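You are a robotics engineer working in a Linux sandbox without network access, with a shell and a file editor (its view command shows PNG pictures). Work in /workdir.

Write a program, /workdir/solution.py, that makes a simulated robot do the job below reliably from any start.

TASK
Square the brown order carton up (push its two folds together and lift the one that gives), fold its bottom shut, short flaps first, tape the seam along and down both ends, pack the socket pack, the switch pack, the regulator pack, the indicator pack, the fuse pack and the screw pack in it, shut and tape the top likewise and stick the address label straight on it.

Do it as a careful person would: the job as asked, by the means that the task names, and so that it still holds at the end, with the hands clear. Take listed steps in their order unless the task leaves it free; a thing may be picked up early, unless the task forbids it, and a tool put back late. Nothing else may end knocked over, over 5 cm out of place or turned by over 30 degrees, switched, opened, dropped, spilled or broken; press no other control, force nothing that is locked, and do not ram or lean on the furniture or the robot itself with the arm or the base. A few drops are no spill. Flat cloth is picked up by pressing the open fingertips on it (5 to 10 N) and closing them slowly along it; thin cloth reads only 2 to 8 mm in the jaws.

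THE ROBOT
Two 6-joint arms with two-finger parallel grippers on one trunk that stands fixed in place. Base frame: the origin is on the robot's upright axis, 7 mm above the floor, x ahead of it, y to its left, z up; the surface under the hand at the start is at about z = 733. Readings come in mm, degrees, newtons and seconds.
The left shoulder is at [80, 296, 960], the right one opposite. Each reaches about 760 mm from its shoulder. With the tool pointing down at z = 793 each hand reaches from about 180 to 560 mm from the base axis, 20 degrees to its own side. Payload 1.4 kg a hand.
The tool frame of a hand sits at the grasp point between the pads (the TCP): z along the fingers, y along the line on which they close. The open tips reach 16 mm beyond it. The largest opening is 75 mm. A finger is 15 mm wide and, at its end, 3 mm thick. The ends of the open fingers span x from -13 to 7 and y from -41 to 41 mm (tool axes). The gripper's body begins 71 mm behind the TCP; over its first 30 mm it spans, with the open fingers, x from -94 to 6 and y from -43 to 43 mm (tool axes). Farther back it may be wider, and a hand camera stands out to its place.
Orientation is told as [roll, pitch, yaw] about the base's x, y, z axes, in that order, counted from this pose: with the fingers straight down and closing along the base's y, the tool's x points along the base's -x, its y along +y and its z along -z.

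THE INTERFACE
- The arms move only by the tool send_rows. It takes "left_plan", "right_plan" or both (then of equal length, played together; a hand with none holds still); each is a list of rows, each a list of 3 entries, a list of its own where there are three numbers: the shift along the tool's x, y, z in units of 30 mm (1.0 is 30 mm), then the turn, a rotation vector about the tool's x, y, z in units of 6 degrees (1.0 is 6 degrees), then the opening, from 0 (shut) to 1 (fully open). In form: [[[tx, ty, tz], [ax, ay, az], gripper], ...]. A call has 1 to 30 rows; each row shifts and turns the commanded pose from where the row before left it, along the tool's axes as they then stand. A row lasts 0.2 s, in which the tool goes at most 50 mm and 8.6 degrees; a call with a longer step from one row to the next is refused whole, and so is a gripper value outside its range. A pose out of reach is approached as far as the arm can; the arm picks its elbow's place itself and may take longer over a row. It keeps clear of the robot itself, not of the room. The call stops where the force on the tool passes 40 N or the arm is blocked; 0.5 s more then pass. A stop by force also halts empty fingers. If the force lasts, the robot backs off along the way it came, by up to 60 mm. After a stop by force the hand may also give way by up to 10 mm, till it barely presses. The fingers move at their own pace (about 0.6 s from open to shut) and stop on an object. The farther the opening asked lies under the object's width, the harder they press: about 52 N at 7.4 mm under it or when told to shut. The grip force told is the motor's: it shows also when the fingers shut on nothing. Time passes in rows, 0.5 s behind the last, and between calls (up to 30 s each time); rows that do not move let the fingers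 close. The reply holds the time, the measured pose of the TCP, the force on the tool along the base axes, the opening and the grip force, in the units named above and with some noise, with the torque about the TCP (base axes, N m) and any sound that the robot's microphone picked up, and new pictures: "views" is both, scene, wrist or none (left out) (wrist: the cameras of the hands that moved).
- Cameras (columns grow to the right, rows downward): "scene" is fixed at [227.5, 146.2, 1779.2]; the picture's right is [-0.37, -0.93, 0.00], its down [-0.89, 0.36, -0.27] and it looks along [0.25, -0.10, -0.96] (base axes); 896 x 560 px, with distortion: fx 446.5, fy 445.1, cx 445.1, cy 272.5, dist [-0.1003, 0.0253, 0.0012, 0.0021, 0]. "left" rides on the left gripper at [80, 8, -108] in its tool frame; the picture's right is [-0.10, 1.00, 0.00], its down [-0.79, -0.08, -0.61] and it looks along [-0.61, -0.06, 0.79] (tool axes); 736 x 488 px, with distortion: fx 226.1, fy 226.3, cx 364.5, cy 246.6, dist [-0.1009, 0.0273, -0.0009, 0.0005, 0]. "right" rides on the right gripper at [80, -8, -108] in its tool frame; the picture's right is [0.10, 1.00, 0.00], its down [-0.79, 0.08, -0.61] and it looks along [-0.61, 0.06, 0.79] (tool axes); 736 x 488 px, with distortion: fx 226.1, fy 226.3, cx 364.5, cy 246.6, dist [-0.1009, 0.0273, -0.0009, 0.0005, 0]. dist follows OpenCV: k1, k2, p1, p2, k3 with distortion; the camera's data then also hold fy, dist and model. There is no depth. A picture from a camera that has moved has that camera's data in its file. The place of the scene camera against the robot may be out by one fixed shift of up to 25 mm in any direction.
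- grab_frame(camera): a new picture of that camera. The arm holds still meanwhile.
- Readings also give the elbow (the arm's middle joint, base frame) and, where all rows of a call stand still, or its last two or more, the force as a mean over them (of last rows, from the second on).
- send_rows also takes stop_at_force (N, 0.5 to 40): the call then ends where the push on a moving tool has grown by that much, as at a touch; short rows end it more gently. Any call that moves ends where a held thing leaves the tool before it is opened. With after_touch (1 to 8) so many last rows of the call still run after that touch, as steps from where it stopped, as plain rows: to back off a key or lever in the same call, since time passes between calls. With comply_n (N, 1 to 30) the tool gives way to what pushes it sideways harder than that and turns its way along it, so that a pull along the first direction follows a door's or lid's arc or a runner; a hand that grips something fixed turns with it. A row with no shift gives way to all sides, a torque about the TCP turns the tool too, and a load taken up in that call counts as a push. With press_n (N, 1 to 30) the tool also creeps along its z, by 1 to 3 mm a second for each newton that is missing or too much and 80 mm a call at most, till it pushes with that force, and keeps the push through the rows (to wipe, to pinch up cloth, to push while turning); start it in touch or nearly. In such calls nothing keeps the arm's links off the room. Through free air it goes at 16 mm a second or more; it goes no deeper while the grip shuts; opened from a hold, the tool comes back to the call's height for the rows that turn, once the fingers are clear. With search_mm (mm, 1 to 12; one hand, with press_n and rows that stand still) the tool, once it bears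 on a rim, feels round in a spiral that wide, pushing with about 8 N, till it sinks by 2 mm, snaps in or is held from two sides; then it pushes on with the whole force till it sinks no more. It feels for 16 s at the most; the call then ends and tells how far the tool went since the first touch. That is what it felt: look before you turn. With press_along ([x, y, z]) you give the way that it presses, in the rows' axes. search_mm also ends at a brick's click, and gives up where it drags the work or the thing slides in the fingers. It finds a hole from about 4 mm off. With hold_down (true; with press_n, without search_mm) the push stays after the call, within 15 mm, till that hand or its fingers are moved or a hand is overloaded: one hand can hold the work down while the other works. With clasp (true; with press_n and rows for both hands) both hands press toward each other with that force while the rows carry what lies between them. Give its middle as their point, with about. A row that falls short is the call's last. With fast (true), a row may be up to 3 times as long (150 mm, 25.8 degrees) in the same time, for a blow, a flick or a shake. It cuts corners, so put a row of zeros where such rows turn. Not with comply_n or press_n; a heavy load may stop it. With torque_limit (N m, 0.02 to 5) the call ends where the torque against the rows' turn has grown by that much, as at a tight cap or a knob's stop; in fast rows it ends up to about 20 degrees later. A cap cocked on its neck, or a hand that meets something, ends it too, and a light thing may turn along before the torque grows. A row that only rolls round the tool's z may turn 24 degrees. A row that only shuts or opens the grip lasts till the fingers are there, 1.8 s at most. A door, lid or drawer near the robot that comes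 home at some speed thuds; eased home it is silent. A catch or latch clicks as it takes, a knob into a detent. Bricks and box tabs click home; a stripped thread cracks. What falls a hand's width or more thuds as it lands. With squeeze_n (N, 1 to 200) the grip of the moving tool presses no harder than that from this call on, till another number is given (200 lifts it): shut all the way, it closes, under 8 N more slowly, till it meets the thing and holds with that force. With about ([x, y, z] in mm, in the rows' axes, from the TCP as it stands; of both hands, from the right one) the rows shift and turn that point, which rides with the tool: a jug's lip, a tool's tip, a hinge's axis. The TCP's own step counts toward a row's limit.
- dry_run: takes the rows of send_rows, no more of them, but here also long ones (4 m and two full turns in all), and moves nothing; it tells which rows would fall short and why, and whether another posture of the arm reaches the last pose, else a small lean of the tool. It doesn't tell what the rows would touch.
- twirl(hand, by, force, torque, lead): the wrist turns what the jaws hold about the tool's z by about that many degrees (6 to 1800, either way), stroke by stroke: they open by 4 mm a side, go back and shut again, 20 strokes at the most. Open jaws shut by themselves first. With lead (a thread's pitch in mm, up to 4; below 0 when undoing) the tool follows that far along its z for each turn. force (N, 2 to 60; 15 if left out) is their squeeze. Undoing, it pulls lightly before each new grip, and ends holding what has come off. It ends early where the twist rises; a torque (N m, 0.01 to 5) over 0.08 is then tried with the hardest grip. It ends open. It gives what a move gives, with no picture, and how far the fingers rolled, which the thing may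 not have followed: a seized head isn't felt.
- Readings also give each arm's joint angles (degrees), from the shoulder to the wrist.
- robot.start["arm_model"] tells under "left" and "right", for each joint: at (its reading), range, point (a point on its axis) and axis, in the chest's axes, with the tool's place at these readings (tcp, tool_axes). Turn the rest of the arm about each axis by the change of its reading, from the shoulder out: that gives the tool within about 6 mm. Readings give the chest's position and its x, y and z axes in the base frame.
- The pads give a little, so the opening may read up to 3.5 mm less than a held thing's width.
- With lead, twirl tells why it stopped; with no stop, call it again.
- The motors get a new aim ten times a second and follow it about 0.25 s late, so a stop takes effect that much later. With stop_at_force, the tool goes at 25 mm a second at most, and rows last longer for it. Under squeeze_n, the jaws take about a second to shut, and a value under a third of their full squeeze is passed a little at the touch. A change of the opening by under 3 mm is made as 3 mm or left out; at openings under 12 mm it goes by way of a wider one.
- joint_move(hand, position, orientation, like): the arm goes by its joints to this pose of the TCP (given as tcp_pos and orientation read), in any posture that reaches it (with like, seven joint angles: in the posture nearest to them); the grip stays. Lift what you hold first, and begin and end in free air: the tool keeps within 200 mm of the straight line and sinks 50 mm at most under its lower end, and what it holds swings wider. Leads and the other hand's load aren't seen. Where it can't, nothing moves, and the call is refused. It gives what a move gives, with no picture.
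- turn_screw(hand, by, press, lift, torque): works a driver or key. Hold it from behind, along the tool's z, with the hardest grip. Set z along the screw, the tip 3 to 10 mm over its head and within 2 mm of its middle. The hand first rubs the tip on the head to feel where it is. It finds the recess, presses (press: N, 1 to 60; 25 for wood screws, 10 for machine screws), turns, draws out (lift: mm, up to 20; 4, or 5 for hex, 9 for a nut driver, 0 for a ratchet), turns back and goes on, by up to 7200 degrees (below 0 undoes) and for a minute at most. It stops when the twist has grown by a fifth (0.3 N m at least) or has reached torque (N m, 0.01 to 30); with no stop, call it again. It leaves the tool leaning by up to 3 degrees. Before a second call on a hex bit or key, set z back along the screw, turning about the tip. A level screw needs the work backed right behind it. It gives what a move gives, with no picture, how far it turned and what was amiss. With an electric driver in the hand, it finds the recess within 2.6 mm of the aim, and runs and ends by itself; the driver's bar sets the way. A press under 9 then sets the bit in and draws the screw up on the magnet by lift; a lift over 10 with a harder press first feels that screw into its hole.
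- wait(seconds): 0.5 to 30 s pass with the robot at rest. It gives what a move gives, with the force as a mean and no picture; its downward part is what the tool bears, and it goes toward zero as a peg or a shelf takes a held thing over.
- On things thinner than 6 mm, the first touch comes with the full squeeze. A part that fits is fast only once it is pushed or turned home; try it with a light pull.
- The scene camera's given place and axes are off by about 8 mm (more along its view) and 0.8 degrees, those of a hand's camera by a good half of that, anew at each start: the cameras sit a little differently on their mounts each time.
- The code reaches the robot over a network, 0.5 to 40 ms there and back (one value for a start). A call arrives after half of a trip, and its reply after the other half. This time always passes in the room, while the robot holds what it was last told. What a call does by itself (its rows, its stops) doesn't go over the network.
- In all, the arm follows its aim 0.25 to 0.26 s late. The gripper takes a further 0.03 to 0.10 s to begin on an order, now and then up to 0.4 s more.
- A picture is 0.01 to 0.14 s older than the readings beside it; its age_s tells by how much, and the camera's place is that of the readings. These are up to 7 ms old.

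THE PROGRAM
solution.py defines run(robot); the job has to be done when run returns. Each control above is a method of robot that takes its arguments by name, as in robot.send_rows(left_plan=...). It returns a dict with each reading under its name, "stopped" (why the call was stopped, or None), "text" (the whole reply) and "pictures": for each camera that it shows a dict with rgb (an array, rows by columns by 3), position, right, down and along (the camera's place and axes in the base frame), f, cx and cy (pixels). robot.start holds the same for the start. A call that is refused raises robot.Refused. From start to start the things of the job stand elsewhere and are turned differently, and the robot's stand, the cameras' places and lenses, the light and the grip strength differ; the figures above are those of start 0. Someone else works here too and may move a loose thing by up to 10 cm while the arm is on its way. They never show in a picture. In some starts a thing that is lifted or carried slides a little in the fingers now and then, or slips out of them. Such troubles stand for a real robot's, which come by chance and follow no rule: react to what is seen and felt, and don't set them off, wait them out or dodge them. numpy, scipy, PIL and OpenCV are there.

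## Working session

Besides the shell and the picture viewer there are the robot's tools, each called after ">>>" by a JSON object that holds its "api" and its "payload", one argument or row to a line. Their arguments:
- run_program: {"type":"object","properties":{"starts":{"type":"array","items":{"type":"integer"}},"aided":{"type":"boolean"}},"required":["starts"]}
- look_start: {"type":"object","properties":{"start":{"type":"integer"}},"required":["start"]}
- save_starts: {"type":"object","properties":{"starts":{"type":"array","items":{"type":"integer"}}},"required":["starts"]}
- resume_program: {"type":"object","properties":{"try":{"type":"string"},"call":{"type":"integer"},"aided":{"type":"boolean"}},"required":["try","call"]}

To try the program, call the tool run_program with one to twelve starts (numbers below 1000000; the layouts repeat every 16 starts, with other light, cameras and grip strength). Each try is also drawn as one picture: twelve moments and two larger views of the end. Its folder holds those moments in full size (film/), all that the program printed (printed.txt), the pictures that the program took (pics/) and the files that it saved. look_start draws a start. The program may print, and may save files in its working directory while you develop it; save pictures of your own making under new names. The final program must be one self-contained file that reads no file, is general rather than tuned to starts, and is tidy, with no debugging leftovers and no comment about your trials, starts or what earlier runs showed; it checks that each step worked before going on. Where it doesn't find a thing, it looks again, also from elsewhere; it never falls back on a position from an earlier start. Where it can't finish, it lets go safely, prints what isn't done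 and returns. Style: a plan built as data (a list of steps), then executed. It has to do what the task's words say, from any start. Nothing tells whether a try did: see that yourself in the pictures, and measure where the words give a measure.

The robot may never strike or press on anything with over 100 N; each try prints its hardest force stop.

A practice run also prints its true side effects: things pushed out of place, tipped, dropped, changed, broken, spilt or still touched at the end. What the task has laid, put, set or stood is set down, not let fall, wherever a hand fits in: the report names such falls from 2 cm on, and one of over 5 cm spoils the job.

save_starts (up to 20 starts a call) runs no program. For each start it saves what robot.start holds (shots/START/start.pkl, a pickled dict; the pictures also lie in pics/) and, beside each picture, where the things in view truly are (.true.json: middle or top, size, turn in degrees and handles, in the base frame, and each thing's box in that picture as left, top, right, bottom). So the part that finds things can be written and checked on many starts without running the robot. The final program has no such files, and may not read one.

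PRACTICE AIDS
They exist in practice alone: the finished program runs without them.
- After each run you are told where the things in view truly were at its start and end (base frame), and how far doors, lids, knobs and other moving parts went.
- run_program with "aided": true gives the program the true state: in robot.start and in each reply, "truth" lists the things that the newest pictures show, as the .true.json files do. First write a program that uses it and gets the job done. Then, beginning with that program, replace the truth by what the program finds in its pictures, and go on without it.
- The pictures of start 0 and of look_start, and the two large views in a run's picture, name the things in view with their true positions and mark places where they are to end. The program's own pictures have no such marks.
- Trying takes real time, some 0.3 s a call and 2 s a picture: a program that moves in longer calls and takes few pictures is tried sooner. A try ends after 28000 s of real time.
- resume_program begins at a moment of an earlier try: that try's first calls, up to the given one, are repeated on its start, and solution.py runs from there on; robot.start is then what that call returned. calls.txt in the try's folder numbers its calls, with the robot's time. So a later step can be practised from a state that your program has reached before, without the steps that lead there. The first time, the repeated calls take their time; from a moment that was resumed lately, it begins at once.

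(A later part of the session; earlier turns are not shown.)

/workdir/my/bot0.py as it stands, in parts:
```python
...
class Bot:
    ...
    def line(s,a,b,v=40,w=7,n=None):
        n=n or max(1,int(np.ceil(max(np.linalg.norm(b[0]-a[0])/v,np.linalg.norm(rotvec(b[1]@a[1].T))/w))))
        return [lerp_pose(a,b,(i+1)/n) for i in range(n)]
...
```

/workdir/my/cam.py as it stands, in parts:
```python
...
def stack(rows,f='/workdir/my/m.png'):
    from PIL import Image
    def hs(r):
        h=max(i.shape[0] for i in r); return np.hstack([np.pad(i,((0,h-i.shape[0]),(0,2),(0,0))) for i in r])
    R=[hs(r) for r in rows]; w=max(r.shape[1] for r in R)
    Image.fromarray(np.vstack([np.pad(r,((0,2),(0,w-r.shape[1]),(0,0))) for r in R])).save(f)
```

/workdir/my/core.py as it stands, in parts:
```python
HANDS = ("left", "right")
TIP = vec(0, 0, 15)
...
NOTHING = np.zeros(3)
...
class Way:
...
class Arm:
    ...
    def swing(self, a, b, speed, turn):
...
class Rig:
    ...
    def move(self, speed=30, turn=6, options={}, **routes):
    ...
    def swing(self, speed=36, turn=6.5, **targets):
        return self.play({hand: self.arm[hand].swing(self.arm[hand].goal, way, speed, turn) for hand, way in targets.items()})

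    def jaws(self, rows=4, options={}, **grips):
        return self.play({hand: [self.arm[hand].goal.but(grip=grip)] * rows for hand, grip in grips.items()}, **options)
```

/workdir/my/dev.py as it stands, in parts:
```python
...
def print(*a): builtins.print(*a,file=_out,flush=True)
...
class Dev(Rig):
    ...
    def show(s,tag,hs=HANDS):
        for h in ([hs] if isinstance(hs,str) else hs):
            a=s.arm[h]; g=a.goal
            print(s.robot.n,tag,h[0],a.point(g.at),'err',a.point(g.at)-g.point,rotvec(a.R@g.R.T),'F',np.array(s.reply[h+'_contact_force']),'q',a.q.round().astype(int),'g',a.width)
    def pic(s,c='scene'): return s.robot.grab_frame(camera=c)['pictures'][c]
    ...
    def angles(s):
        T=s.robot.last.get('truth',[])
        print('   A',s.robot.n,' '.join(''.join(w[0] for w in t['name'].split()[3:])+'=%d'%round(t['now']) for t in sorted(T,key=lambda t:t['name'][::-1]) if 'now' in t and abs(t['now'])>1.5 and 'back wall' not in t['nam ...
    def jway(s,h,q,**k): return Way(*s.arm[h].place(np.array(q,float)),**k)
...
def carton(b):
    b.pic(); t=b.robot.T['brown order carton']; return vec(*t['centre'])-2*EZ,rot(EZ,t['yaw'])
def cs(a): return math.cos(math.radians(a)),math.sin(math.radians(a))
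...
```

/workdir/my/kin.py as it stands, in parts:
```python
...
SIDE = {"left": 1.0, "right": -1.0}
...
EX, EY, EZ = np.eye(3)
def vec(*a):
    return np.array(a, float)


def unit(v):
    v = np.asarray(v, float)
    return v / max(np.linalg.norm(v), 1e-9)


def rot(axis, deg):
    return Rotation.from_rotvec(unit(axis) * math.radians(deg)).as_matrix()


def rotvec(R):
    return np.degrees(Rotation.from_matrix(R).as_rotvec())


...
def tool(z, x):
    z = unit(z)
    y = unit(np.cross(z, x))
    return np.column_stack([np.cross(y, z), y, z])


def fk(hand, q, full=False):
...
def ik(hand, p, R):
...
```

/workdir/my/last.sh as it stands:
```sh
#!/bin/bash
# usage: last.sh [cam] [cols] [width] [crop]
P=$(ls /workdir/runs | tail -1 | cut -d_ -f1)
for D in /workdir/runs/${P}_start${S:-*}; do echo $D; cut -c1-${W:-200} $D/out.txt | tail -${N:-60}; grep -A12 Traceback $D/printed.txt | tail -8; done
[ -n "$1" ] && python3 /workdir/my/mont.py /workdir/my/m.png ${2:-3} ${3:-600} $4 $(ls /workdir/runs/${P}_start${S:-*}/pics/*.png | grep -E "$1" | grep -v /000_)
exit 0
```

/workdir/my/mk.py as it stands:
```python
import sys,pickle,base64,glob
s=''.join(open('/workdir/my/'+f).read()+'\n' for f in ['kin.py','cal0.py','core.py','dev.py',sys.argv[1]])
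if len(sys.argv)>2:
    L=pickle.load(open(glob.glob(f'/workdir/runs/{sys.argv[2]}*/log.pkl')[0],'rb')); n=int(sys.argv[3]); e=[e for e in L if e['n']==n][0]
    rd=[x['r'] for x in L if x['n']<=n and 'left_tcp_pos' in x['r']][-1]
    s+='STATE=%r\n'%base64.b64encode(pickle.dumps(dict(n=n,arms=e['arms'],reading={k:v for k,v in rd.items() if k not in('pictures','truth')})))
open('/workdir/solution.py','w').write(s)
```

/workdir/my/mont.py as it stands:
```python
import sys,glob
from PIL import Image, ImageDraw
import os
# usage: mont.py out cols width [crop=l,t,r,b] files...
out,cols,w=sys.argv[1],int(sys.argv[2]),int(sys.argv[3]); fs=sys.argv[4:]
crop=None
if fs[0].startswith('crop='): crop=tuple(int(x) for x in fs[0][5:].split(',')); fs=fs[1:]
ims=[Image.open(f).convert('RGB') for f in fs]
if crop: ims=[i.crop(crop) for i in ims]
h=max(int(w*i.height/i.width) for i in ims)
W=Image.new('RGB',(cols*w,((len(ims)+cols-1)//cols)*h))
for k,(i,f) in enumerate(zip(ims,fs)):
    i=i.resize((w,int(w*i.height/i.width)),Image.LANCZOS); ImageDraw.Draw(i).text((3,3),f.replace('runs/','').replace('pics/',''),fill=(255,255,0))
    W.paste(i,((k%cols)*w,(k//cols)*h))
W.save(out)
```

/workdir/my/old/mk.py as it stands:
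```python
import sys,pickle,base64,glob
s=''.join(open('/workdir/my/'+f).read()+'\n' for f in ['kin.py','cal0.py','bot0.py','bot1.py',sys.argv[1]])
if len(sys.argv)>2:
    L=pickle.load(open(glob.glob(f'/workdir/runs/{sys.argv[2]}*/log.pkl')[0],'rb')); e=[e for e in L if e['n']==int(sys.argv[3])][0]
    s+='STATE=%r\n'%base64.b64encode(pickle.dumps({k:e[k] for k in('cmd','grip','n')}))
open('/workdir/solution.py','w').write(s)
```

```bash
cd /workdir/my; ./last.sh 'left|right' 2 600
```

```text
/workdir/runs/023_start10
   A 39 lw=90 rw=90 [([446.0, 36.0, 762.0], -87.0, 1)]
   A 41 lw=90 rw=90 [([446.0, 36.0, 762.0], -87.0, 1)]
   A 42 lw=91 rw=91 [([488.0, 37.0, 765.0], -88.0, 1)]
   A 43 lw=91 rw=91 [([447.0, 37.0, 761.0], -87.0, 1)]
   A 44 lw=91 rw=91 [([490.0, 38.0, 765.0], -88.0, 1)]
   A 45 lw=92 rw=92 [([445.0, 35.0, 760.0], -88.0, 2)]
   A 46 lw=91 rw=91 [([444.0, 35.0, 760.0], -88.0, 2)]
   A 47 lw=91 rw=91 [([446.0, 35.0, 763.0], -88.0, 3)]
   A 48 lw=91 rw=91 [([444.0, 35.0, 763.0], -88.0, 4)]
48 3 l [441.2 148.5 853.9] err [-1.6  0.1 -3.5] [-0.   0.4 -0. ] F [-1.2  9.2 -0.9] q [ -3  39 142 -65  38  90] g 59.6
48 3 r [453.5 -79.6 853.4] err [-1.2 -1.3 -4. ] [-0.1  0.5 -0.4] F [ -0.4 -10.1  -1.3] q [  8  44 129 -55  42  91] g 59.6
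   A 49 lw=91 rw=91 [([443.0, 35.0, 763.0], -88.0, 4)]
49 4 l [441.9 148.5 854.5] err [-1.2  0.1 -3. ] [ 0.   0.2 -0. ] F [-0.3  9.8 -2.4] q [ -3  39 142 -63  38  90] g 59.6
49 4 r [453.9 -79.6 853.6] err [-1.1 -1.4 -3.9] [-0.1  0.4 -0.5] F [  0.  -11.3  -1.7] q [  8  43 129 -54  42  91] g 59.6
   A 50 lw=91 rw=91 [([442.0, 35.0, 763.0], -88.0, 5)]
50 5 l [442.  148.6 854.2] err [-1.3  0.2 -3.2] [-0.   0.2 -0.1] F [-1.9  8.3 -1.5] q [ -3  38 142 -61  38  90] g 59.6
50 5 r [454.9 -79.5 853.2] err [-0.3 -1.2 -4.2] [-0.1  0.3 -0.4] F [  0.6 -10.4  -1.6] q [  8  43 129 -52  41  91] g 59.6
   A 51 lw=90 rw=90 [([447.0, 36.0, 736.0], -87.0, 0)]
51 6 l [443.9 149.  857.3] err [ 0.3  0.6 -0.1] [ 0.1 -0.2  0. ] F [-0.6  9.6 -1.1] q [ -3  37 141 -59  38  90] g 59.6
51 6 r [456.6 -79.3 855.4] err [ 1.1 -1.  -2. ] [-0.2 -0.  -0.4] F [ 1.9 -9.7 -1.8] q [  8  42 128 -50  41  91] g 59.6
```

```bash
cd /workdir/my; cat > e12.py <<'E'
def clasp_way(hand,M,C,f=0,gap=0,beta=38,up=28,t=24):
    s=SIDE[hand]; X,Y,Z=C.T; c,n=cs(t); e=Y*c-Z*n; cb,sb=cs(beta)
    return Way(M-s*(113.5+gap)*X+up*Z,tool(s*X*cb+e*sb,-e),(5,0,15),.8,s*f*X)
def main(b):
    K=lambda M,a,f=10,gap=0:{h:clasp_way(h,M,rot(-X,a)@C,f,gap,up=10) for h in HANDS}
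    for k in range(2):
        O,C=carton(b); X=C[:,0]; M=O+78.5*EZ
        b.move(**K(M,0,0,0)); b.move(**K(M,0,0,10)); b.move(8,**K(M,0,0,-2)); b.move(**K(M,0))
        b.move(10,4,**K(M+EZ*30,0)); b.angles()
        for z,a in[(30,4),(30,8),(50,16),(70,30),(80,60),(60,90)]:
            b.move(10,4,**K(M+EZ*z,a)); b.angles(); 
            if b.robot.T['brown order carton']['centre'][2]<740: break
        else: break
    b.show('e')
E
python3 mk.py e12.py 022 41
```

```text
(no output)
```

>>> {"api": "resume_program", "payload": {
  "try": "022_start10",
  "call": 41,
  "aided": true
}}

```text
start 10: the program ran to its end; ended at 70 s after 13 calls; force stops 1, the hardest at 46 N; side effects: do carton back is still touched; picture: runs/024_start10/film.png
truly, at the start (base frame, mm): brown order carton middle [489.0, 69.0, 736.0], turned -88.0 degrees; socket pack middle [602.0, 272.0, 756.0], turned 158.0 degrees; brown order carton inside top [442.0, 67.0, 813.0], turned -88.0 degrees; switch pack middle [410.0, 289.0, 756.0], turned -162.0 degrees; regulator pack middle [705.0, 265.0, 755.0], turned -99.0 degrees; indicator pack middle [496.0, 355.0, 748.0], turned 168.0 degrees; fuse pack middle [696.0, 123.0, 750.0], turned -18.0 degrees; screw pack middle [704.0, 338.0, 749.0], turned 59.0 degrees; address label middle [525.0, -463.0, 810.0], turned -125.0 degrees; brown order carton back bottom flap middle [404.0, -84.0, 745.0], turned to 0.0 degrees (shut 90.0, open 0.0); brown order carton front bottom flap middle [397.0, 65.0, 736.0], turned to 0.0 degrees (shut 90.0, open 0.0); brown order carton right bottom flap middle [409.0, -119.0, 739.0], turned to -0.0 degrees (shut 90.0, open 0.0); brown order carton left bottom flap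 middle [400.0, 101.0, 743.0], turned to 0.0 degrees (shut 90.0, open 0.0); brown order carton back wall middle [495.0, -81.0, 745.0], turned to 178.0 degrees (shut 90.0, open 0.0); brown order carton left wall middle [487.0, 104.0, 743.0], turned to 2.0 degrees (shut 90.0, open 0.0); brown order carton back top flap middle [586.0, -77.0, 745.0], turned to 0.0 degrees (shut 90.0, open 0.0)
truly, at the end (base frame, mm): socket pack middle [602.0, 272.0, 756.0], turned 158.0 degrees; switch pack middle [408.0, 290.0, 756.0], turned -162.0 degrees; regulator pack middle [705.0, 265.0, 755.0], turned -99.0 degrees; indicator pack middle [496.0, 355.0, 748.0], turned 168.0 degrees; fuse pack middle [696.0, 123.0, 750.0], turned -18.0 degrees; screw pack middle [704.0, 338.0, 749.0], turned 59.0 degrees; address label middle [525.0, -463.0, 810.0], turned -125.0 degrees; brown order carton right wall middle [442.0, -17.0, 813.0], turned to 90.0 degrees (shut 90.0, open 0.0); brown order carton right bottom flap middle [356.0, -28.0, 813.0], turned to -0.0 degrees (shut 90.0, open 0.0); brown order carton right top flap middle [529.0, -6.0, 813.0], turned to -0.0 degrees (shut 90.0, open 0.0); brown order carton back wall middle [428.0, 94.0, 890.0], turned to 90.0 degrees (shut 90.0, open 0.0); brown order carton left wall middle [414.0, 205.0, 813.0], turned to 90.0 degrees (shut 90.0, open 0.0); brown order carton back bottom flap middle [338.0, 83.0, 890.0], turned to 0.1 degrees (shut 90.0, open 0.0); brown order carton left bottom flap middle [327.0, 194.0, 813.0], turned to -0.0 degrees (shut 90.0, open 0.0); brown order carton back top flap middle [519.0, 106.0, 890.0], turned to 0.1 degrees (shut 90.0, open 0.0); brown order carton left top flap middle [501.0, 216.0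, 813.0], turned to -0.0 degrees (shut 90.0, open 0.0)
truly, parts that move: brown order carton back bottom flap turns from 90 (shut) to 0 (open) degrees: 0 at the start, 0 to 0.1 on the way, 0.1 at the end; brown order carton front bottom flap turns from 90 (shut) to 0 (open) degrees: 0 at the start, 0 to 0 on the way, 0 at the end; brown order carton right bottom flap turns from 90 (shut) to 0 (open) degrees: -0 at the start, -0 to -0 on the way, -0 at the end; brown order carton left bottom flap turns from 90 (shut) to 0 (open) degrees: 0 at the start, 0 to 0 on the way, -0 at the end; brown order carton back wall turns from 90 (shut) to 0 (open) degrees: 178 at the start, 89.2 to 178 on the way, 90 at the end; brown order carton left wall turns from 90 (shut) to 0 (open) degrees: 2 at the start, 2 to 90.8 on the way, 90 at the end; brown order carton back top flap turns from 90 (shut) to 0 (open) degrees: 0 at the start, 0 to 0.1 on the way, 0.1 at the end; brown order carton right wall turns from 90 (shut) to 0 (open) degrees: 90.4 at the start, 53.4 to 90.8 on the way, 90 at the end
```

```bash
cd /workdir/my; ./last.sh
```

```text
/workdir/runs/024_start10
   A 47 lw=82 rw=82 [([439.0, 40.0, 753.0], -83.0, 7)]
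   A 48 lw=82 rw=82 [([438.0, 40.0, 759.0], -83.0, 9)]
   A 49 lw=66 rw=66 [([440.0, 40.0, 776.0], -83.0, 21)]
   A 50 lw=54 rw=54 [([446.0, 49.0, 792.0], -77.0, 31)]
   A 51 lw=53 rw=53 [([442.0, 50.0, 792.0], -79.0, 31)]
   A 52 lw=76 rw=76 [([428.0, 92.0, 736.0], -83.0, 0)]
  >> 54 ['stopped in row 14 (left hand): the force on the tool passed its limit at 46 N (the readings are from after the stop); the commanded pose is now the measured one']
HALT
```

```bash
cd /workdir/my; cat > e13.py <<'E'
def flap_way(hand,M,C,grip,back=0,t=20,up=10):
    s=SIDE[hand]; X,Y,Z=C.T; c,n=cs(t)
    return Way(M-s*111.75*X+up*Z-(90+back)*Y,tool(Y*c-Z*n,-Z),TIP,grip)
def main(b):
    O,C=carton(b); X=C[:,0]; M=O+78.5*EZ+8*X
    K=lambda M,a,g,back=0:{h:flap_way(h,M,rot(-X,a)@C,g,back) for h in HANDS}
    b.swing(**K(M+EZ*140,0,.5,70)); b.move(**K(M,0,.5,70)); b.move(10,**K(M,0,.5)); b.show('in'); b.angles(); b.pic('left'); b.pic('right')
    b.jaws(left=0,right=0); b.angles(); b.show('grip')
    for a in b.arm.values(): a.load=(.65,vec(-20,0,100))
    H=lambda a:734+78.5*cs(a)[0]+128.5*cs(a)[1]
    b.move(10,**K(M+EZ*15,0,0)); b.angles()
    M0=M; C=rot(EZ,-90); X=C[:,0]
    for a in(10,20,35,50,70,90):
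        M=M0+(vec(430,-30,0)-M0)*a/90; M[2]=H(a)+15
        b.move(10,4,**K(M,a,0)); b.angles()
    b.show('turned'); b.pic()
    b.move(5,**K(M-EZ*16,90,0)); b.angles()
    for a in b.arm.values(): a.load=(0,NOTHING)
    b.jaws(left=.4,right=.4); b.angles(); b.move(**K(M-EZ*16,90,.4,60)); b.pic(); b.angles()
E
python3 mk.py e13.py 019 29
```

```text
(no output)
```

>>> {"api": "resume_program", "payload": {
  "try": "019_start10",
  "call": 29,
  "aided": true
}}

```text
start 10: the program crashed; ended at 56 s after 13 calls; force stops 0; side effects: none; picture: runs/025_start10/film.png
truly, at the start (base frame, mm): brown order carton middle [489.0, 69.0, 736.0], turned -88.0 degrees; socket pack middle [602.0, 272.0, 756.0], turned 158.0 degrees; brown order carton inside top [442.0, 67.0, 813.0], turned -88.0 degrees; switch pack middle [410.0, 289.0, 756.0], turned -162.0 degrees; regulator pack middle [705.0, 265.0, 755.0], turned -99.0 degrees; indicator pack middle [496.0, 355.0, 748.0], turned 168.0 degrees; fuse pack middle [696.0, 123.0, 750.0], turned -18.0 degrees; screw pack middle [704.0, 338.0, 749.0], turned 59.0 degrees; address label middle [525.0, -463.0, 810.0], turned -125.0 degrees; brown order carton back bottom flap middle [404.0, -84.0, 745.0], turned to 0.0 degrees (shut 90.0, open 0.0); brown order carton front bottom flap middle [397.0, 65.0, 736.0], turned to 0.0 degrees (shut 90.0, open 0.0); brown order carton right bottom flap middle [409.0, -119.0, 739.0], turned to -0.0 degrees (shut 90.0, open 0.0); brown order carton left bottom flap middle [400.0, 101.0, 743.0], turned to 0.0 degrees (shut 90.0, open 0.0); brown order carton back wall middle [495.0, -81.0, 745.0], turned to 178.0 degrees (shut 90.0, open 0.0);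 brown order carton left wall middle [487.0, 104.0, 743.0], turned to 2.0 degrees (shut 90.0, open 0.0); brown order carton back top flap middle [586.0, -77.0, 745.0], turned to 0.0 degrees (shut 90.0, open 0.0)
truly, at the end (base frame, mm): brown order carton middle [527.0, 43.0, 736.0], turned -81.0 degrees; socket pack middle [602.0, 272.0, 756.0], turned 158.0 degrees; brown order carton inside top [481.0, 36.0, 813.0], turned -81.0 degrees; switch pack middle [410.0, 289.0, 756.0], turned -162.0 degrees; regulator pack middle [705.0, 265.0, 755.0], turned -99.0 degrees; indicator pack middle [496.0, 355.0, 748.0], turned 168.0 degrees; fuse pack middle [696.0, 123.0, 750.0], turned -18.0 degrees; screw pack middle [704.0, 338.0, 749.0], turned 59.0 degrees; address label middle [525.0, -463.0, 810.0], turned -125.0 degrees; brown order carton back bottom flap middle [440.0, 11.0, 889.0], turned to -0.4 degrees (shut 90.0, open 0.0); brown order carton back wall middle [530.0, 26.0, 889.0], turned to 96.8 degrees (shut 90.0, open 0.0); brown order carton right bottom flap middle [460.0, -90.0, 812.0], turned to 0.2 degrees (shut 90.0, open 0.0); brown order carton left bottom flap middle [424.0, 131.0, 813.0], turned to -0.0 degrees (shut 90.0, open 0.0); brown order carton right wall middle [547.0, -76.0, 812.0], turned to 83.2 degrees (shut 90.0, open 0.0); brown order carton left wall middle [511.0, 145.0, 813.0], turned to 83.2 degrees (shut 90.0, open 0.0); brown order carton back top flap middle [620.0, 41.0, 889.0], turned to -0.0 degrees (shut 90.0, open 0.0)
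truly, parts that move: brown order carton back bottom flap turns from 90 (shut) to 0 (open) degrees: 0 at the start, -0.4 to 0 on the way, -0.4 at the end; brown order carton front bottom flap turns from 90 (shut) to 0 (open) degrees: 0 at the start, 0 to 0.1 on the way, 0.1 at the end; brown order carton right bottom flap turns from 90 (shut) to 0 (open) degrees: -0 at the start, -0 to 0.2 on the way, 0.2 at the end; brown order carton left bottom flap turns from 90 (shut) to 0 (open) degrees: 0 at the start, 0 to 0 on the way, -0 at the end; brown order carton back wall turns from 90 (shut) to 0 (open) degrees: 178 at the start, 95.6 to 178 on the way, 96.8 at the end; brown order carton left wall turns from 90 (shut) to 0 (open) degrees: 2 at the start, 2 to 84.4 on the way, 83.2 at the end; brown order carton back top flap turns from 90 (shut) to 0 (open) degrees: 0 at the start, 0 to 0 on the way, -0 at the end; brown order carton right wall turns from 90 (shut) to 0 (open) degrees: 84.4 at the start, 83.2 to 84.4 on the way, 83.2 at the end
Traceback (most recent call last):
  File "solution.py", line 301, in run
    try: main(b)
         ~~~~^^^
  File "solution.py", line 324, in main
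    b.move(10,4,**K(M,a,0)); b.angles()
    ~~~~~~^^^^^^^^^^^^^^^^^
  File "solution.py", line 247, in move
    return self.play(paths, **options)
           ~~~~~~~~~^^^^^^^^^^^^^^^^^^
  File "solution.py", line 230, in play
    self.take(self.robot.send_rows(**plans, **options))
              ~~~~~~~~~~~~~~~~~~~~^^^^^^^^^^^^^^^^^^^^
  File "solution.py", line 265, in call
    r=getattr(s.robot,name)(**kw); s.n+=1; s.last=r
Refused: row 6 steps farther than a row can; nothing moved
```

```bash
cd /workdir/my; ./last.sh 'left|right|scene' 3 500
```

```text
/workdir/runs/025_start10
  >> 32 ["left hand out of reach, approached as far as the arm can: row 3 (row 3: the arm would meet the robot's body; short by 27.0 mm and 0.0 degrees)"]
33 in l [399.8 136.  899.8] err [-2.9  2.1 77.3] [ 1.5  1.4 -0. ] F [-2.2  1.4  0.7] q [ 44   0 151 -34 134  21] g 38.1
33 in r [410.6 -93.8 870.6] err [-3.8 -4.5 48.1] [-1.5  1.6  0.3] F [-1.4 -0.7 -0.9] q [ 43  15 144 -38 127  14] g 37.4
   A 33 lw=84 rw=84 [([523.0, 44.0, 736.0], -82.0, 0)]
   A 36 lw=84 rw=84 [([523.0, 44.0, 736.0], -82.0, 0)]
36 grip l [400.  135.6 898.6] err [-2.7  1.8 76.1] [ 1.5  1.3 -0. ] F [-1.6  1.3  0.9] q [ 44   1 151 -34 134  21] g 0.0
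36 grip r [411.5 -93.  871.2] err [-2.9 -3.7 48.7] [-1.4  1.6  0.1] F [-2.  -1.  -0.1] q [ 43  15 143 -38 127  14] g 0.0
   A 37 lw=83 rw=83 [([527.0, 43.0, 736.0], -81.0, 0)]
   A 38 lw=83 rw=83 [([527.0, 43.0, 736.0], -81.0, 0)]
   A 39 lw=83 rw=83 [([527.0, 43.0, 736.0], -81.0, 0)]
   A 40 lw=83 rw=83 [([527.0, 43.0, 736.0], -81.0, 0)]
   A 41 lw=83 rw=83 [([527.0, 43.0, 736.0], -81.0, 0)]
  !limit left [ 27.  52.  24. 103.  90.  27.] [424.  94. 985.]
  !limit right [ 22.  58.  13. 114.  89.  19.] [ 424. -129.  985.]
  File "solution.py", line 301, in run
    try: main(b)
         ~~~~^^^
  File "solution.py", line 324, in main
    b.move(10,4,**K(M,a,0)); b.angles()
    ~~~~~~^^^^^^^^^^^^^^^^^
  File "solution.py", line 247, in move
    return self.play(paths, **options)
```

```bash
cd /workdir/my; cat > e14.py <<'E'
def main(b):
    rng=np.random.default_rng(1); out=[]; t0=time.time()
    b.swing(left=b.jway('left',[0,20,90,40,90,0]),right=b.jway('right',[-40,20,90,40,90,0]))
    p0,R0=b.arm['left'].sent
    while len(out)<700 and time.time()-t0<400:
        q=rng.uniform([-50,-45,90,-88,30,-100],[85,50,172,88,150,100])
        p,R,(sh,el,j4,w)=fk('left',q,True)
        if p[2]<750 or p[0]<150 or min(j4[0],w[0])>260 or min(j4[0],w[0])<80 or p[2]>1200 or abs(ik('left',p,R)[0]-q).max()>1: continue
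        r=b.robot.robot.dry_run(left_plan=[[(R0.T@(p-p0)/30).tolist(),(rotvec(R0.T@R)/6).tolist(),1.0]])
        out.append((q,r['text']))
    pickle.dump(out,open('dry.pkl','wb'))
    for q,t in out[:8]: print(q.round(),t[:400])
    print(len(out),time.time()-t0)
E
python3 mk.py e14.py
```

```text
(no output)
```

>>> {"api": "run_program", "payload": {
  "starts": [10],
  "aided": true
}}

```text
start 10: the program ran to its end; ended at 7 s after 701 calls; force stops 0; side effects: none; picture: runs/026_start10/film.png
truly, at the start (base frame, mm): brown order carton middle [489.0, 69.0, 736.0], turned -88.0 degrees; socket pack middle [602.0, 272.0, 756.0], turned 158.0 degrees; brown order carton inside top [442.0, 67.0, 813.0], turned -88.0 degrees; switch pack middle [410.0, 289.0, 756.0], turned -162.0 degrees; regulator pack middle [705.0, 265.0, 755.0], turned -99.0 degrees; indicator pack middle [496.0, 355.0, 748.0], turned 168.0 degrees; fuse pack middle [696.0, 123.0, 750.0], turned -18.0 degrees; screw pack middle [704.0, 338.0, 749.0], turned 59.0 degrees; address label middle [525.0, -463.0, 810.0], turned -125.0 degrees; brown order carton back bottom flap middle [404.0, -84.0, 745.0], turned to 0.0 degrees (shut 90.0, open 0.0); brown order carton front bottom flap middle [397.0, 65.0, 736.0], turned to 0.0 degrees (shut 90.0, open 0.0); brown order carton right bottom flap middle [409.0, -119.0, 739.0], turned to -0.0 degrees (shut 90.0, open 0.0); brown order carton left bottom flap middle [400.0, 101.0, 743.0], turned to 0.0 degrees (shut 90.0, open 0.0); brown order carton back wall middle [495.0, -81.0, 745.0], turned to 178.0 degrees (shut 90.0, open 0.0); brown order carton left wall middle [487.0, 104.0, 743.0], turned to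 2.0 degrees (shut 90.0, open 0.0); brown order carton back top flap middle [586.0, -77.0, 745.0], turned to 0.0 degrees (shut 90.0, open 0.0)
truly, at the end (base frame, mm): brown order carton middle [489.0, 69.0, 736.0], turned -88.0 degrees; socket pack middle [602.0, 272.0, 756.0], turned 158.0 degrees; brown order carton inside top [442.0, 67.0, 813.0], turned -88.0 degrees; switch pack middle [410.0, 289.0, 756.0], turned -162.0 degrees; regulator pack middle [705.0, 265.0, 755.0], turned -99.0 degrees; indicator pack middle [496.0, 355.0, 748.0], turned 168.0 degrees; fuse pack middle [696.0, 123.0, 750.0], turned -18.0 degrees; screw pack middle [704.0, 338.0, 749.0], turned 59.0 degrees; address label middle [525.0, -463.0, 810.0], turned -125.0 degrees; label feeder middle [547.0, -478.0, 772.0], turned -125.0 degrees; brown order carton left wall middle [487.0, 104.0, 743.0], turned to 2.0 degrees (shut 90.0, open 0.0); brown order carton left top flap middle [575.0, 108.0, 743.0], turned to 0.0 degrees (shut 90.0, open 0.0); brown order carton left bottom flap middle [400.0, 101.0, 743.0], turned to 0.0 degrees (shut 90.0, open 0.0); brown order carton front top flap middle [580.0, 73.0, 736.0], turned to 0.0 degrees (shut 90.0, open 0.0); brown order carton front bottom flap middle [397.0, 65.0, 736.0], turned to 0.0 degrees (shut 90.0, open 0.0); brown order carton back wall middle [495.0, -81.0, 745.0], turned to 178.0 degrees (shut 90.0, open 0.0)
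truly, parts that move: brown order carton back bottom flap turns from 90 (shut) to 0 (open) degrees: 0 at the start, 0 to 0 on the way, 0 at the end; brown order carton front bottom flap turns from 90 (shut) to 0 (open) degrees: 0 at the start, 0 to 0 on the way, 0 at the end; brown order carton right bottom flap turns from 90 (shut) to 0 (open) degrees: -0 at the start, -0 to -0 on the way, -0 at the end; brown order carton left bottom flap turns from 90 (shut) to 0 (open) degrees: 0 at the start, 0 to 0 on the way, 0 at the end; brown order carton back wall turns from 90 (shut) to 0 (open) degrees: 178 at the start, 178 to 178 on the way, 178 at the end; brown order carton left wall turns from 90 (shut) to 0 (open) degrees: 2 at the start, 2 to 2 on the way, 2 at the end; brown order carton back top flap turns from 90 (shut) to 0 (open) degrees: 0 at the start, 0 to 0 on the way, 0 at the end; brown order carton left top flap turns from 90 (shut) to 0 (open) degrees: 0 at the start, 0 to 0 on the way, 0 at the end
```

```bash
cd /workdir/my; W=500 ./last.sh
```

```text
/workdir/runs/026_start10
[-23. -20. 152. -39.  88.  96.] every row is in reach
[ 20. -34. 141.  49. 104.  83.] every row is in reach
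[ 30. -20. 159.   2.  91.  51.] every row is in reach
[-30.  33. 146.  51.  53.  60.] left hand would fall short: row 1 (row 1: the arm would meet the robot's body; short by 39.0 mm and 16.0 degrees; no clear posture reaches the last pose from here)
[-13. -44. 143.  39. 130. -44.] every row is in reach
[ 62.  39. 144. -45. 122. -58.] left hand would fall short: row 1 (row 1: the arm would meet the robot's body; short by 7.0 mm and 2.0 degrees; no clear posture reaches the last pose from here; it does with the tool turned by [4.0, 14.0, 0.0] degrees about the base axes)
[ 62. -39. 158. -59.  75. -37.] every row is in reach
[ 67.  15. 156. -28.  95. -61.] left hand would fall short: row 1 (row 1: the arm would meet the robot's body; short by 70.0 mm and 20.0 degrees; no clear posture reaches the last pose from here)
700 43.053372859954834
```

```bash
cd /workdir/my; cat > an11.py <<'E'
from kin import *
import pickle,re,cv2,collections
D=pickle.load(open('/workdir/runs/026_start10/dry.pkl','rb'))
print(collections.Counter(re.sub(r'[-\d.]+','',t.split(';')[0]) for q,t in D))
im=np.full((500,1500,3),255,np.uint8)
for q,t in D:
    p,R,(sh,el,j4,w)=fk('left',q,True); bad='short' in t; c=(0,0,255) if bad else (0,160,0)
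    for k,P in enumerate((j4,w)):
        cv2.circle(im,(int(k*500+P[0]),int(1200-P[2])),3,c,-1)
    cv2.circle(im,(int(1000+j4[0]),int(550-j4[1])),3,c,-1)
for k in range(15): cv2.line(im,(k*100,0),(k*100,500),(200,200,200))
for k in range(5): cv2.line(im,(0,k*100),(1500,k*100),(200,200,200)); cv2.putText(im,str(1200-k*100),(0,k*100+12),0,.4,(0,0,0))
cv2.imwrite('m.png',im)
E
python3 an11.py
```

```text
Counter({'every row is in reach': 574, "left hand would fall short: row  (row : the arm would meet the robot's body": 120, 'left hand would fall short: row  (row : joint  at its end ( is at the shoulder)': 6})
```

View /workdir/my/m.png

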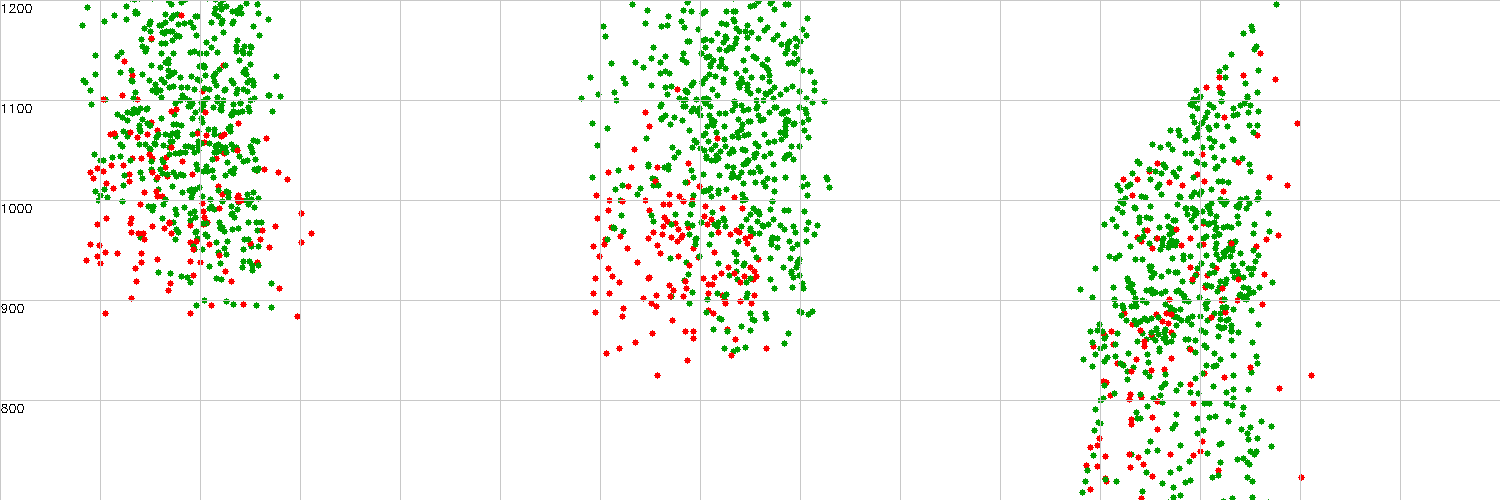

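View /workdir/runs/025_start10/film.png

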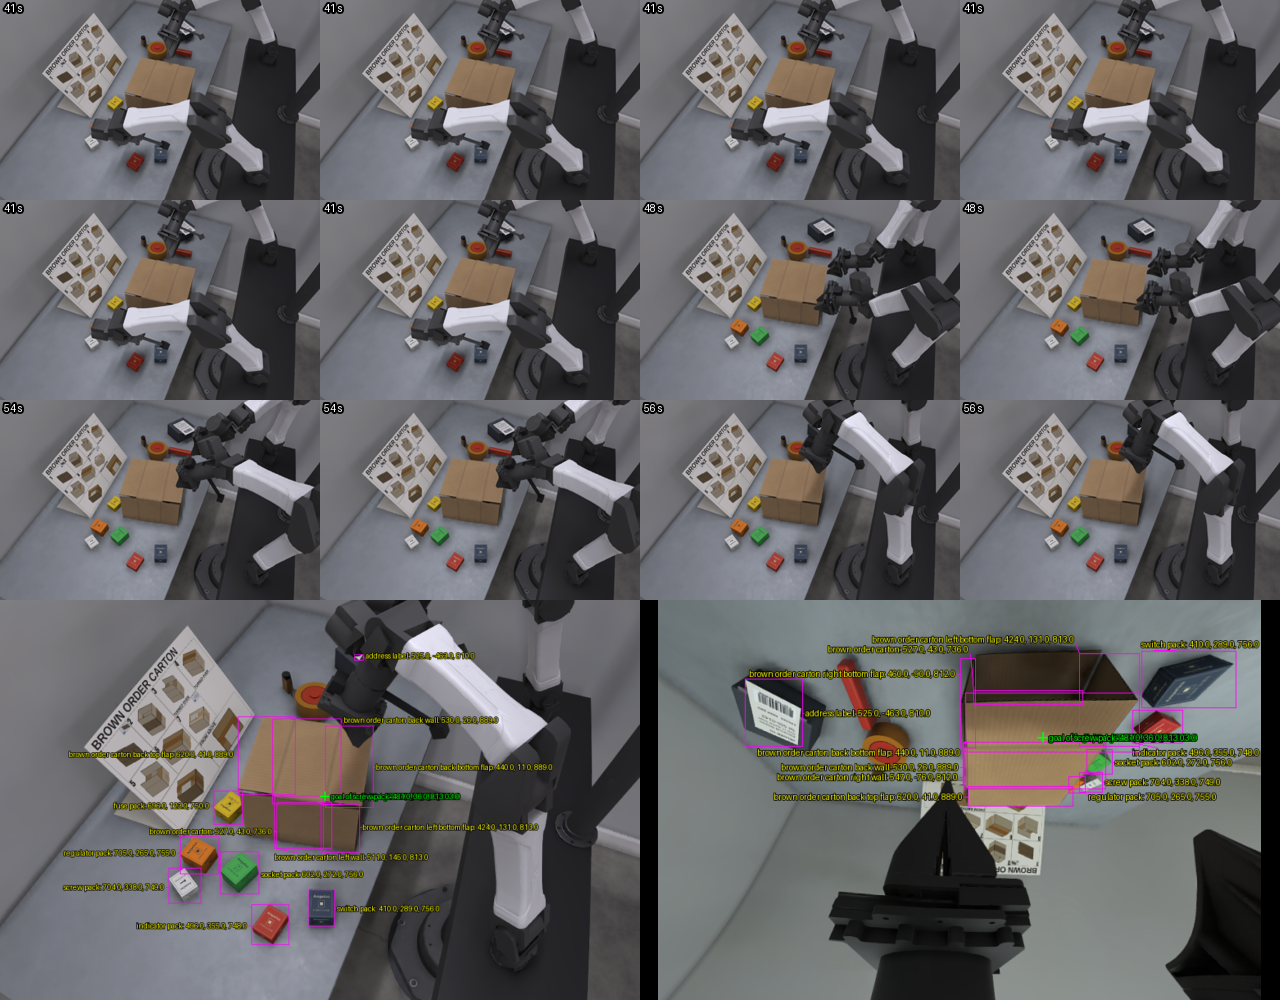

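```bash
cd /workdir/my; cat > an11.py <<'E'
from kin import *
import pickle,re
from scipy.optimize import differential_evolution
D=pickle.load(open('/workdir/runs/026_start10/dry.pkl','rb'))
for q,t in D:
    if 'its end' in t: print(q.round(),t[40:110])
D=[d for d in D if 'its end' not in d[1]]
P=[];bad=np.array(['short' in t for q,t in D])
for q,t in D:
    p,R,(sh,el,j4,w)=fk('left',q,True); a=math.radians(-q[0]); n=vec(-math.sin(a),math.cos(a),0); x0=np.cross(n,unit(w-j4))
    P.append([j4,w,w+50*x0,w-50*x0,p+R@vec(80,8,-108),p+R@vec(-44,0,-80),p])
P=np.array(P)
def cl(v):
    xb,yb,z0,z1=125,v[0],v[1],900
    d=np.linalg.norm(np.maximum(0,np.stack([P[...,0]-xb,abs(P[...,1])-yb,np.maximum(z0-P[...,2],P[...,2]-z1-v[2])],-1)),axis=-1)
    S=P-vec(60,300,0); S[...,2]=np.maximum(0,P[...,2]-v[3]); ds=np.linalg.norm(S,axis=-1)-v[4]
    dm=np.linalg.norm(P[...,:2]-vec(0,0),axis=-1)-v[5]
    return (np.minimum(np.minimum(d,ds),dm)-v[6:])
def loss(v):
    c=cl(v).min(1); return np.minimum(np.logaddexp(0,np.where(bad,c,-c)/4),4).sum()
r=differential_evolution(loss,[(300,450),(600,890),(-30,40),(900,1050),(20,90),(0,120)]+[(0,100)]*7,maxiter=250,popsize=12,seed=0,polish=False)
print(r.x.round(),r.fun); c=cl(r.x).min(1)
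for i in np.where((c<0)!=bad)[0]: print(bad[i],c[i].round(),D[i][0].round(),P[i,1].round(),P[i,4].round(),re.findall('short by [\d.]+',D[i][1]))
E
python3 an11.py 2>/dev/null
```

```text
[ 79.  31. 145.  61. 143. -95.] : joint 3 at its end (1 is at the shoulder); short by 108.0 mm and 55.
[ 66.  44. 111. -74.  51. -89.] : joint 4 at its end (1 is at the shoulder); short by 185.0 mm and 51.
[ 60.  45. 164.  12. 135. -91.] : joint 3 at its end (1 is at the shoulder); short by 174.0 mm and 88.
[ 83.  40. 124. -87.  94. -97.] : joint 4 at its end (1 is at the shoulder); short by 184.0 mm and 46.
[ 45.  -3. 171. -82.  45. -87.] : joint 3 at its end (1 is at the shoulder); short by 98.0 mm and 39.0
[ 69.  24. 148.  56. 148. -72.] : joint 3 at its end (1 is at the shoulder); short by 117.0 mm and 79.
[409. 693. -30. 980.  34.   1.  64.  29.  38.  64.  42.  90.  41.] 74.9416468653744
True 1.0 [ 62.  39. 144. -45. 122. -58.] [194.  52. 861.] [278. 155. 828.] ['short by 7.0']
True 12.0 [ 10.  12. 164. -35.  71.  34.] [253. 267. 920.] [179. 200. 826.] ['short by 15.0']
True 12.0 [ 54.  20. 134. -22.  64.  16.] [250.  35. 963.] [179.  48. 846.] ['short by 17.0']
False -17.0 [  2.  -9. 161.  37. 139. -93.] [195. 295. 961.] [ 224.  418. 1013.] []
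True 8.0 [-39.  -1. 144.  39. 109.  57.] [223. 431. 992.] [210. 325. 906.] ['short by 24.0']
True 3.0 [ 64.  14. 162. -62. 142.  70.] [161.  94. 947.] [182.  -1. 850.] ['short by 22.0']
False -5.0 [ 55. -36. 160.  10.  82.  13.] [ 148.  173. 1034.] [100. 195. 907.] []
False -6.0 [ 11.   0. 171. -46.  50.  53.] [234. 266. 947.] [154. 170. 892.] []
False -2.0 [ 84.  10. 124.  37. 134.  43.] [  93.    6. 1022.] [ 69.  82. 911.] []
True 5.0 [  7.  30. 168. -74.  44.  42.] [252. 275. 897.] [173. 189. 824.] ['short by 28.0']
True 9.0 [ -1.   3. 151.  33.  61. -59.] [247. 303. 956.] [176. 370. 860.] ['short by 6.0']
False -20.0 [ 64.   8. 136.  -8. 114.  60.] [ 194.   32. 1005.] [137. -15. 889.] []
True 1.0 [ 55.  35. 142. -71.  89.  77.] [241.  40. 917.] [168. -66. 868.] ['short by 17.0']
True 11.0 [-48. -27. 170. -31.  71.   2.] [ 169.  421. 1006.] [184. 414. 870.] ['short by 7.0']
False -5.0 [  3.   0. 150.  54.  46.  80.] [225. 290. 973.] [ 207.  164. 1024.] []
False -9.0 [  9.  -4. 140.  71.  50. -82.] [ 239.  272. 1022.] [183. 338. 915.] []
False -3.0 [ 71. -10. 171. -88.  97.  83.] [ 119.  129. 1029.] [  35.   20. 1028.] []
False -2.0 [ 61. -17. 149.  29.  99. -95.] [ 153.  135. 1022.] [281. 173. 992.] []
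False -3.0 [ 79.  30. 115.  80. 147.  56.] [115.  15. 972.] [ 86. 146. 943.] []
False -20.0 [  5. -13. 167.   5.  63.  31.] [210. 288. 955.] [110. 218. 892.] []
True 0.0 [ 56.  29. 123.   9.  57.   4.] [251.  20. 933.] [167.  86. 846.] ['short by 39.0']
True 20.0 [ 49.  27. 152. -42.  67. -73.] [226. 109. 897.] [323. 130. 802.] ['short by 10.0']
False -26.0 [ 76.  22. 136.  80. 134. -53.] [108. 104. 960.] [ 217.  141. 1034.] []
False -34.0 [ 29.   6. 156.   3.  59.  23.] [237. 204. 939.] [114. 197. 878.] []
True 6.0 [ -2.  37. 158. -15.  33.  59.] [231. 306. 844.] [164. 200. 899.] ['short by 10.0']
False -12.0 [ -2. -29. 163.  12.  61.  11.] [ 212.  306. 1003.] [136. 260. 899.] []
```

```bash
cd /workdir/my; cat > e12.py <<'E'
def clasp_way(hand,M,C,f=0,gap=0,beta=45,up=0,t=35,g=0):
    s=SIDE[hand]; X,Y,Z=C.T; c,n=cs(t); e=Y*c-Z*n; cb,sb=cs(beta)
    return Way(M-s*(113.5+gap)*X+up*Z,tool(s*X*cb+e*sb,-e),(5,0,15),g,s*f*X)
def main(b):
    for k,(g,beta) in enumerate([(0,38),(.8,25),(.8,45),(.3,38)]):
        K=lambda M,a,f=7,gap=0:{h:clasp_way(h,M,rot(-X,a)@C,f,gap,beta,8,g=g) for h in HANDS}
        O,C=carton(b); X=C[:,0]; M=O+78.5*EZ; print('g',g,beta)
        if k==0: b.move(**K(M+EZ*90,0,0,40))
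        b.move(**K(M,0,0,30)); b.move(8,**K(M,0,0,-2)); b.move(**K(M,0))
        for z,a in[(30,0),(30,8),(45,16),(60,30),(45,16),(10,0)]:
            b.move(10,4,**K(M+EZ*z,a)); b.angles(); 
            if b.robot.T['brown order carton']['centre'][2]<726+z: break
        b.move(10,4,**K(M,0)); b.move(**K(M,0,0)); b.move(**K(M,0,0,30))
E
python3 mk.py e12.py 019 29
```

```text
(no output)
```

>>> {"api": "resume_program", "payload": {
  "try": "019_start10",
  "call": 29,
  "aided": true
}}

```text
start 10: the program ran to its end; ended at 83 s after 37 calls; force stops 0; side effects: none; picture: runs/027_start10/film.png
truly, at the start (base frame, mm): brown order carton middle [489.0, 69.0, 736.0], turned -88.0 degrees; socket pack middle [602.0, 272.0, 756.0], turned 158.0 degrees; brown order carton inside top [442.0, 67.0, 813.0], turned -88.0 degrees; switch pack middle [410.0, 289.0, 756.0], turned -162.0 degrees; regulator pack middle [705.0, 265.0, 755.0], turned -99.0 degrees; indicator pack middle [496.0, 355.0, 748.0], turned 168.0 degrees; fuse pack middle [696.0, 123.0, 750.0], turned -18.0 degrees; screw pack middle [704.0, 338.0, 749.0], turned 59.0 degrees; address label middle [525.0, -463.0, 810.0], turned -125.0 degrees; brown order carton back bottom flap middle [404.0, -84.0, 745.0], turned to 0.0 degrees (shut 90.0, open 0.0); brown order carton front bottom flap middle [397.0, 65.0, 736.0], turned to 0.0 degrees (shut 90.0, open 0.0); brown order carton right bottom flap middle [409.0, -119.0, 739.0], turned to -0.0 degrees (shut 90.0, open 0.0); brown order carton left bottom flap middle [400.0, 101.0, 743.0], turned to 0.0 degrees (shut 90.0, open 0.0); brown order carton back wall middle [495.0, -81.0, 745.0], turned to 178.0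 degrees (shut 90.0, open 0.0); brown order carton left wall middle [487.0, 104.0, 743.0], turned to 2.0 degrees (shut 90.0, open 0.0); brown order carton back top flap middle [586.0, -77.0, 745.0], turned to 0.0 degrees (shut 90.0, open 0.0)
truly, at the end (base frame, mm): brown order carton middle [498.0, 96.0, 736.0], turned -82.0 degrees; socket pack middle [602.0, 272.0, 756.0], turned 158.0 degrees; brown order carton inside top [452.0, 89.0, 813.0], turned -82.0 degrees; switch pack middle [408.0, 289.0, 756.0], turned -161.0 degrees; regulator pack middle [705.0, 265.0, 755.0], turned -99.0 degrees; indicator pack middle [492.0, 383.0, 748.0], turned 175.0 degrees; fuse pack middle [696.0, 123.0, 750.0], turned -18.0 degrees; screw pack middle [704.0, 338.0, 749.0], turned 59.0 degrees; address label middle [525.0, -463.0, 810.0], turned -125.0 degrees; brown order carton right wall middle [515.0, -22.0, 813.0], turned to 84.3 degrees (shut 90.0, open 0.0); brown order carton left wall middle [484.0, 199.0, 813.0], turned to 84.3 degrees (shut 90.0, open 0.0); brown order carton right bottom flap middle [428.0, -35.0, 812.0], turned to -0.0 degrees (shut 90.0, open 0.0); brown order carton left bottom flap middle [397.0, 187.0, 813.0], turned to -0.0 degrees (shut 90.0, open 0.0); brown order carton left top flap middle [570.0, 211.0, 813.0], turned to -0.0 degrees (shut 90.0, open 0.0); brown order carton right top flap middle [601.0, -10.0, 812.0], turned to -0.0 degrees (shut 90.0, open 0.0); brown order carton back wall middle [500.0, 81.0, 889.0], turned to 95.7 degrees (shut 90.0, open 0.0)
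truly, parts that move: brown order carton back bottom flap turns from 90 (shut) to 0 (open) degrees: 0 at the start, 0 to 0 on the way, -0 at the end; brown order carton front bottom flap turns from 90 (shut) to 0 (open) degrees: 0 at the start, 0 to 0.1 on the way, 0.1 at the end; brown order carton right bottom flap turns from 90 (shut) to 0 (open) degrees: -0 at the start, -0 to -0 on the way, -0 at the end; brown order carton left bottom flap turns from 90 (shut) to 0 (open) degrees: 0 at the start, 0 to 0 on the way, -0 at the end; brown order carton back wall turns from 90 (shut) to 0 (open) degrees: 178 at the start, 89.9 to 178 on the way, 95.7 at the end; brown order carton left wall turns from 90 (shut) to 0 (open) degrees: 2 at the start, 2 to 90.1 on the way, 84.3 at the end; brown order carton back top flap turns from 90 (shut) to 0 (open) degrees: 0 at the start, 0 to 0 on the way, -0 at the end; brown order carton right wall turns from 90 (shut) to 0 (open) degrees: 84.4 at the start, 50 to 90.1 on the way, 84.3 at the end
```

```bash
cd /workdir/my; ./last.sh
```

```text
/workdir/runs/027_start10
g 0 38
   A 35 lw=56 rw=56 [([496.0, 60.0, 769.0], -87.0, 17)]
   A 36 lw=55 rw=55 [([496.0, 60.0, 771.0], -87.0, 18)]
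   A 37 lw=55 rw=55 [([495.0, 65.0, 770.0], -88.0, 18)]
g 0.8 25
   A 45 lw=90 rw=90 [([500.0, 88.0, 759.0], -84.0, 1)]
   A 46 lw=90 rw=90 [([490.0, 88.0, 760.0], -85.0, 9)]
   A 47 lw=89 rw=89 [([495.0, 90.0, 736.0], -85.0, 0)]
g 0.8 45
   A 55 lw=89 rw=89 [([496.0, 94.0, 736.0], -84.0, 0)]
g 0.3 38
   A 63 lw=88 rw=88 [([498.0, 96.0, 736.0], -82.0, 0)]
```

```bash
cd /workdir/my; cat > an12.py <<'E'
from kin import *
def cs(a): return math.cos(math.radians(a)),math.sin(math.radians(a))
np.set_printoptions(precision=0,suppress=True,linewidth=200)
for x in (350,400,450):
  for t in(-30,0,30,60,90,120,150):
    s=1;X=-EY; c,n=cs(t); e=EX*c-EZ*n; cb,sb=cs(12); R=tool(s*X*cb+e*sb,-e)
    p=vec(x,113.5,880)-R@vec(5,0,15); q,m=ik('left',p,R); print(x,t,q,round(m),*fk('left',q,True)[2][2:])
E
python3 an12.py
cat > e12.py <<'E'
def clasp_way(hand,M,C,f=0,gap=0,beta=12,up=0,t=10,g=.7):
    s=SIDE[hand]; X,Y,Z=C.T; c,n=cs(t); e=Y*c-Z*n; cb,sb=cs(beta)
    return Way(M-s*(113.5+gap)*X+up*Z,tool(s*X*cb+e*sb,-e),(5,0,15),g,s*f*X)
def main(b):
    K=lambda M,a,f=7,gap=0:{h:clasp_way(h,M,rot(-X,a)@C,f,gap) for h in HANDS}
    O,C=carton(b); X=C[:,0]; M=O+78.5*EZ
    b.swing(**K(M+EZ*120,0,0,40))
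    b.move(**K(M,0,0,30)); b.move(8,**K(M,0,0,-2)); b.move(**K(M,0)); b.show('clasp')
    H=lambda a:734+78.5*cs(a)[0]+128.5*cs(a)[1]
    b.move(10,**K(M+EZ*20,0)); b.angles()
    M0=M; C=rot(EZ,-90); X=C[:,0]
    for a in(10,20,35,50,70,90):
        M=M0+(vec(430,0,0)-M0)*a/90; M[2]=H(a)+18
        b.move(10,4,**K(M,a)); b.angles()
    b.show('turned'); b.pic()
    b.move(5,**K(M-EZ*18,90)); b.angles(); b.move(**K(M-EZ*18,90,0)); b.move(8,**K(M-EZ*18,90,0,30)); b.pic(); b.angles()
E
python3 mk.py e12.py 019 29
```

```text
350 -30 [  -0.   58.  138. -136.   12.   90.] -48 [295. 301. 848.] [359. 301. 885.]
350 0 [  -0.   49.  143. -102.   12.   90.] -14 [286. 301. 880.] [360. 301. 880.]
350 30 [ -0.  40. 143. -63.  12.  90.] 10 [295. 301. 912.] [359. 301. 875.]
350 60 [ -0.  36. 138. -24.  12.  89.] 10 [319. 301. 936.] [355. 301. 871.]
350 90 [ -0.  37. 130.  13.  12.  89.] 10 [351. 301. 944.] [350. 301. 870.]
350 120 [ -0.  43. 122.  47.  12.  89.] 10 [383. 301. 935.] [345. 301. 871.]
350 150 [ -0.  50. 115.  76.  12.  90.] 10 [406. 301. 911.] [341. 301. 875.]
400 -30 [  -0.   59.  126. -125.   12.   90.] -37 [345. 301. 848.] [409. 301. 885.]
400 0 [ -0.  51. 131. -92.  12.  90.] -4 [336. 301. 880.] [410. 301. 880.]
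400 30 [ -0.  44. 131. -54.  12.  90.] 10 [345. 301. 912.] [409. 301. 875.]
400 60 [ -0.  41. 125. -16.  12.  89.] 10 [369. 301. 936.] [405. 301. 871.]
400 90 [ -0.  43. 117.  21.  12.  89.] 10 [401. 301. 944.] [400. 301. 870.]
400 120 [ -0.  49. 107.  55.  12.  89.] 10 [433. 301. 935.] [395. 301. 871.]
400 150 [-0. 56. 99. 85. 12. 90.] 3 [455. 301. 911.] [391. 301. 875.]
450 -30 [  -0.   62.  113. -115.   12.   90.] -27 [395. 301. 848.] [459. 301. 885.]
450 0 [ -0.  54. 118. -82.  12.  90.] 6 [386. 301. 880.] [460. 301. 880.]
450 30 [ -0.  48. 118. -46.  12.  90.] 10 [395. 301. 912.] [459. 301. 875.]
450 60 [ -0.  47. 112.  -8.  12.  89.] 10 [419. 301. 936.] [455. 301. 871.]
450 90 [ -0.  50. 102.  29.  12.  89.] 10 [451. 301. 944.] [450. 301. 870.]
450 120 [-0. 56. 91. 64. 12. 89.] 10 [483. 301. 935.] [445. 301. 871.]
450 150 [-0. 63. 82. 95. 12. 90.] -7 [505. 301. 911.] [441. 301. 875.]
```

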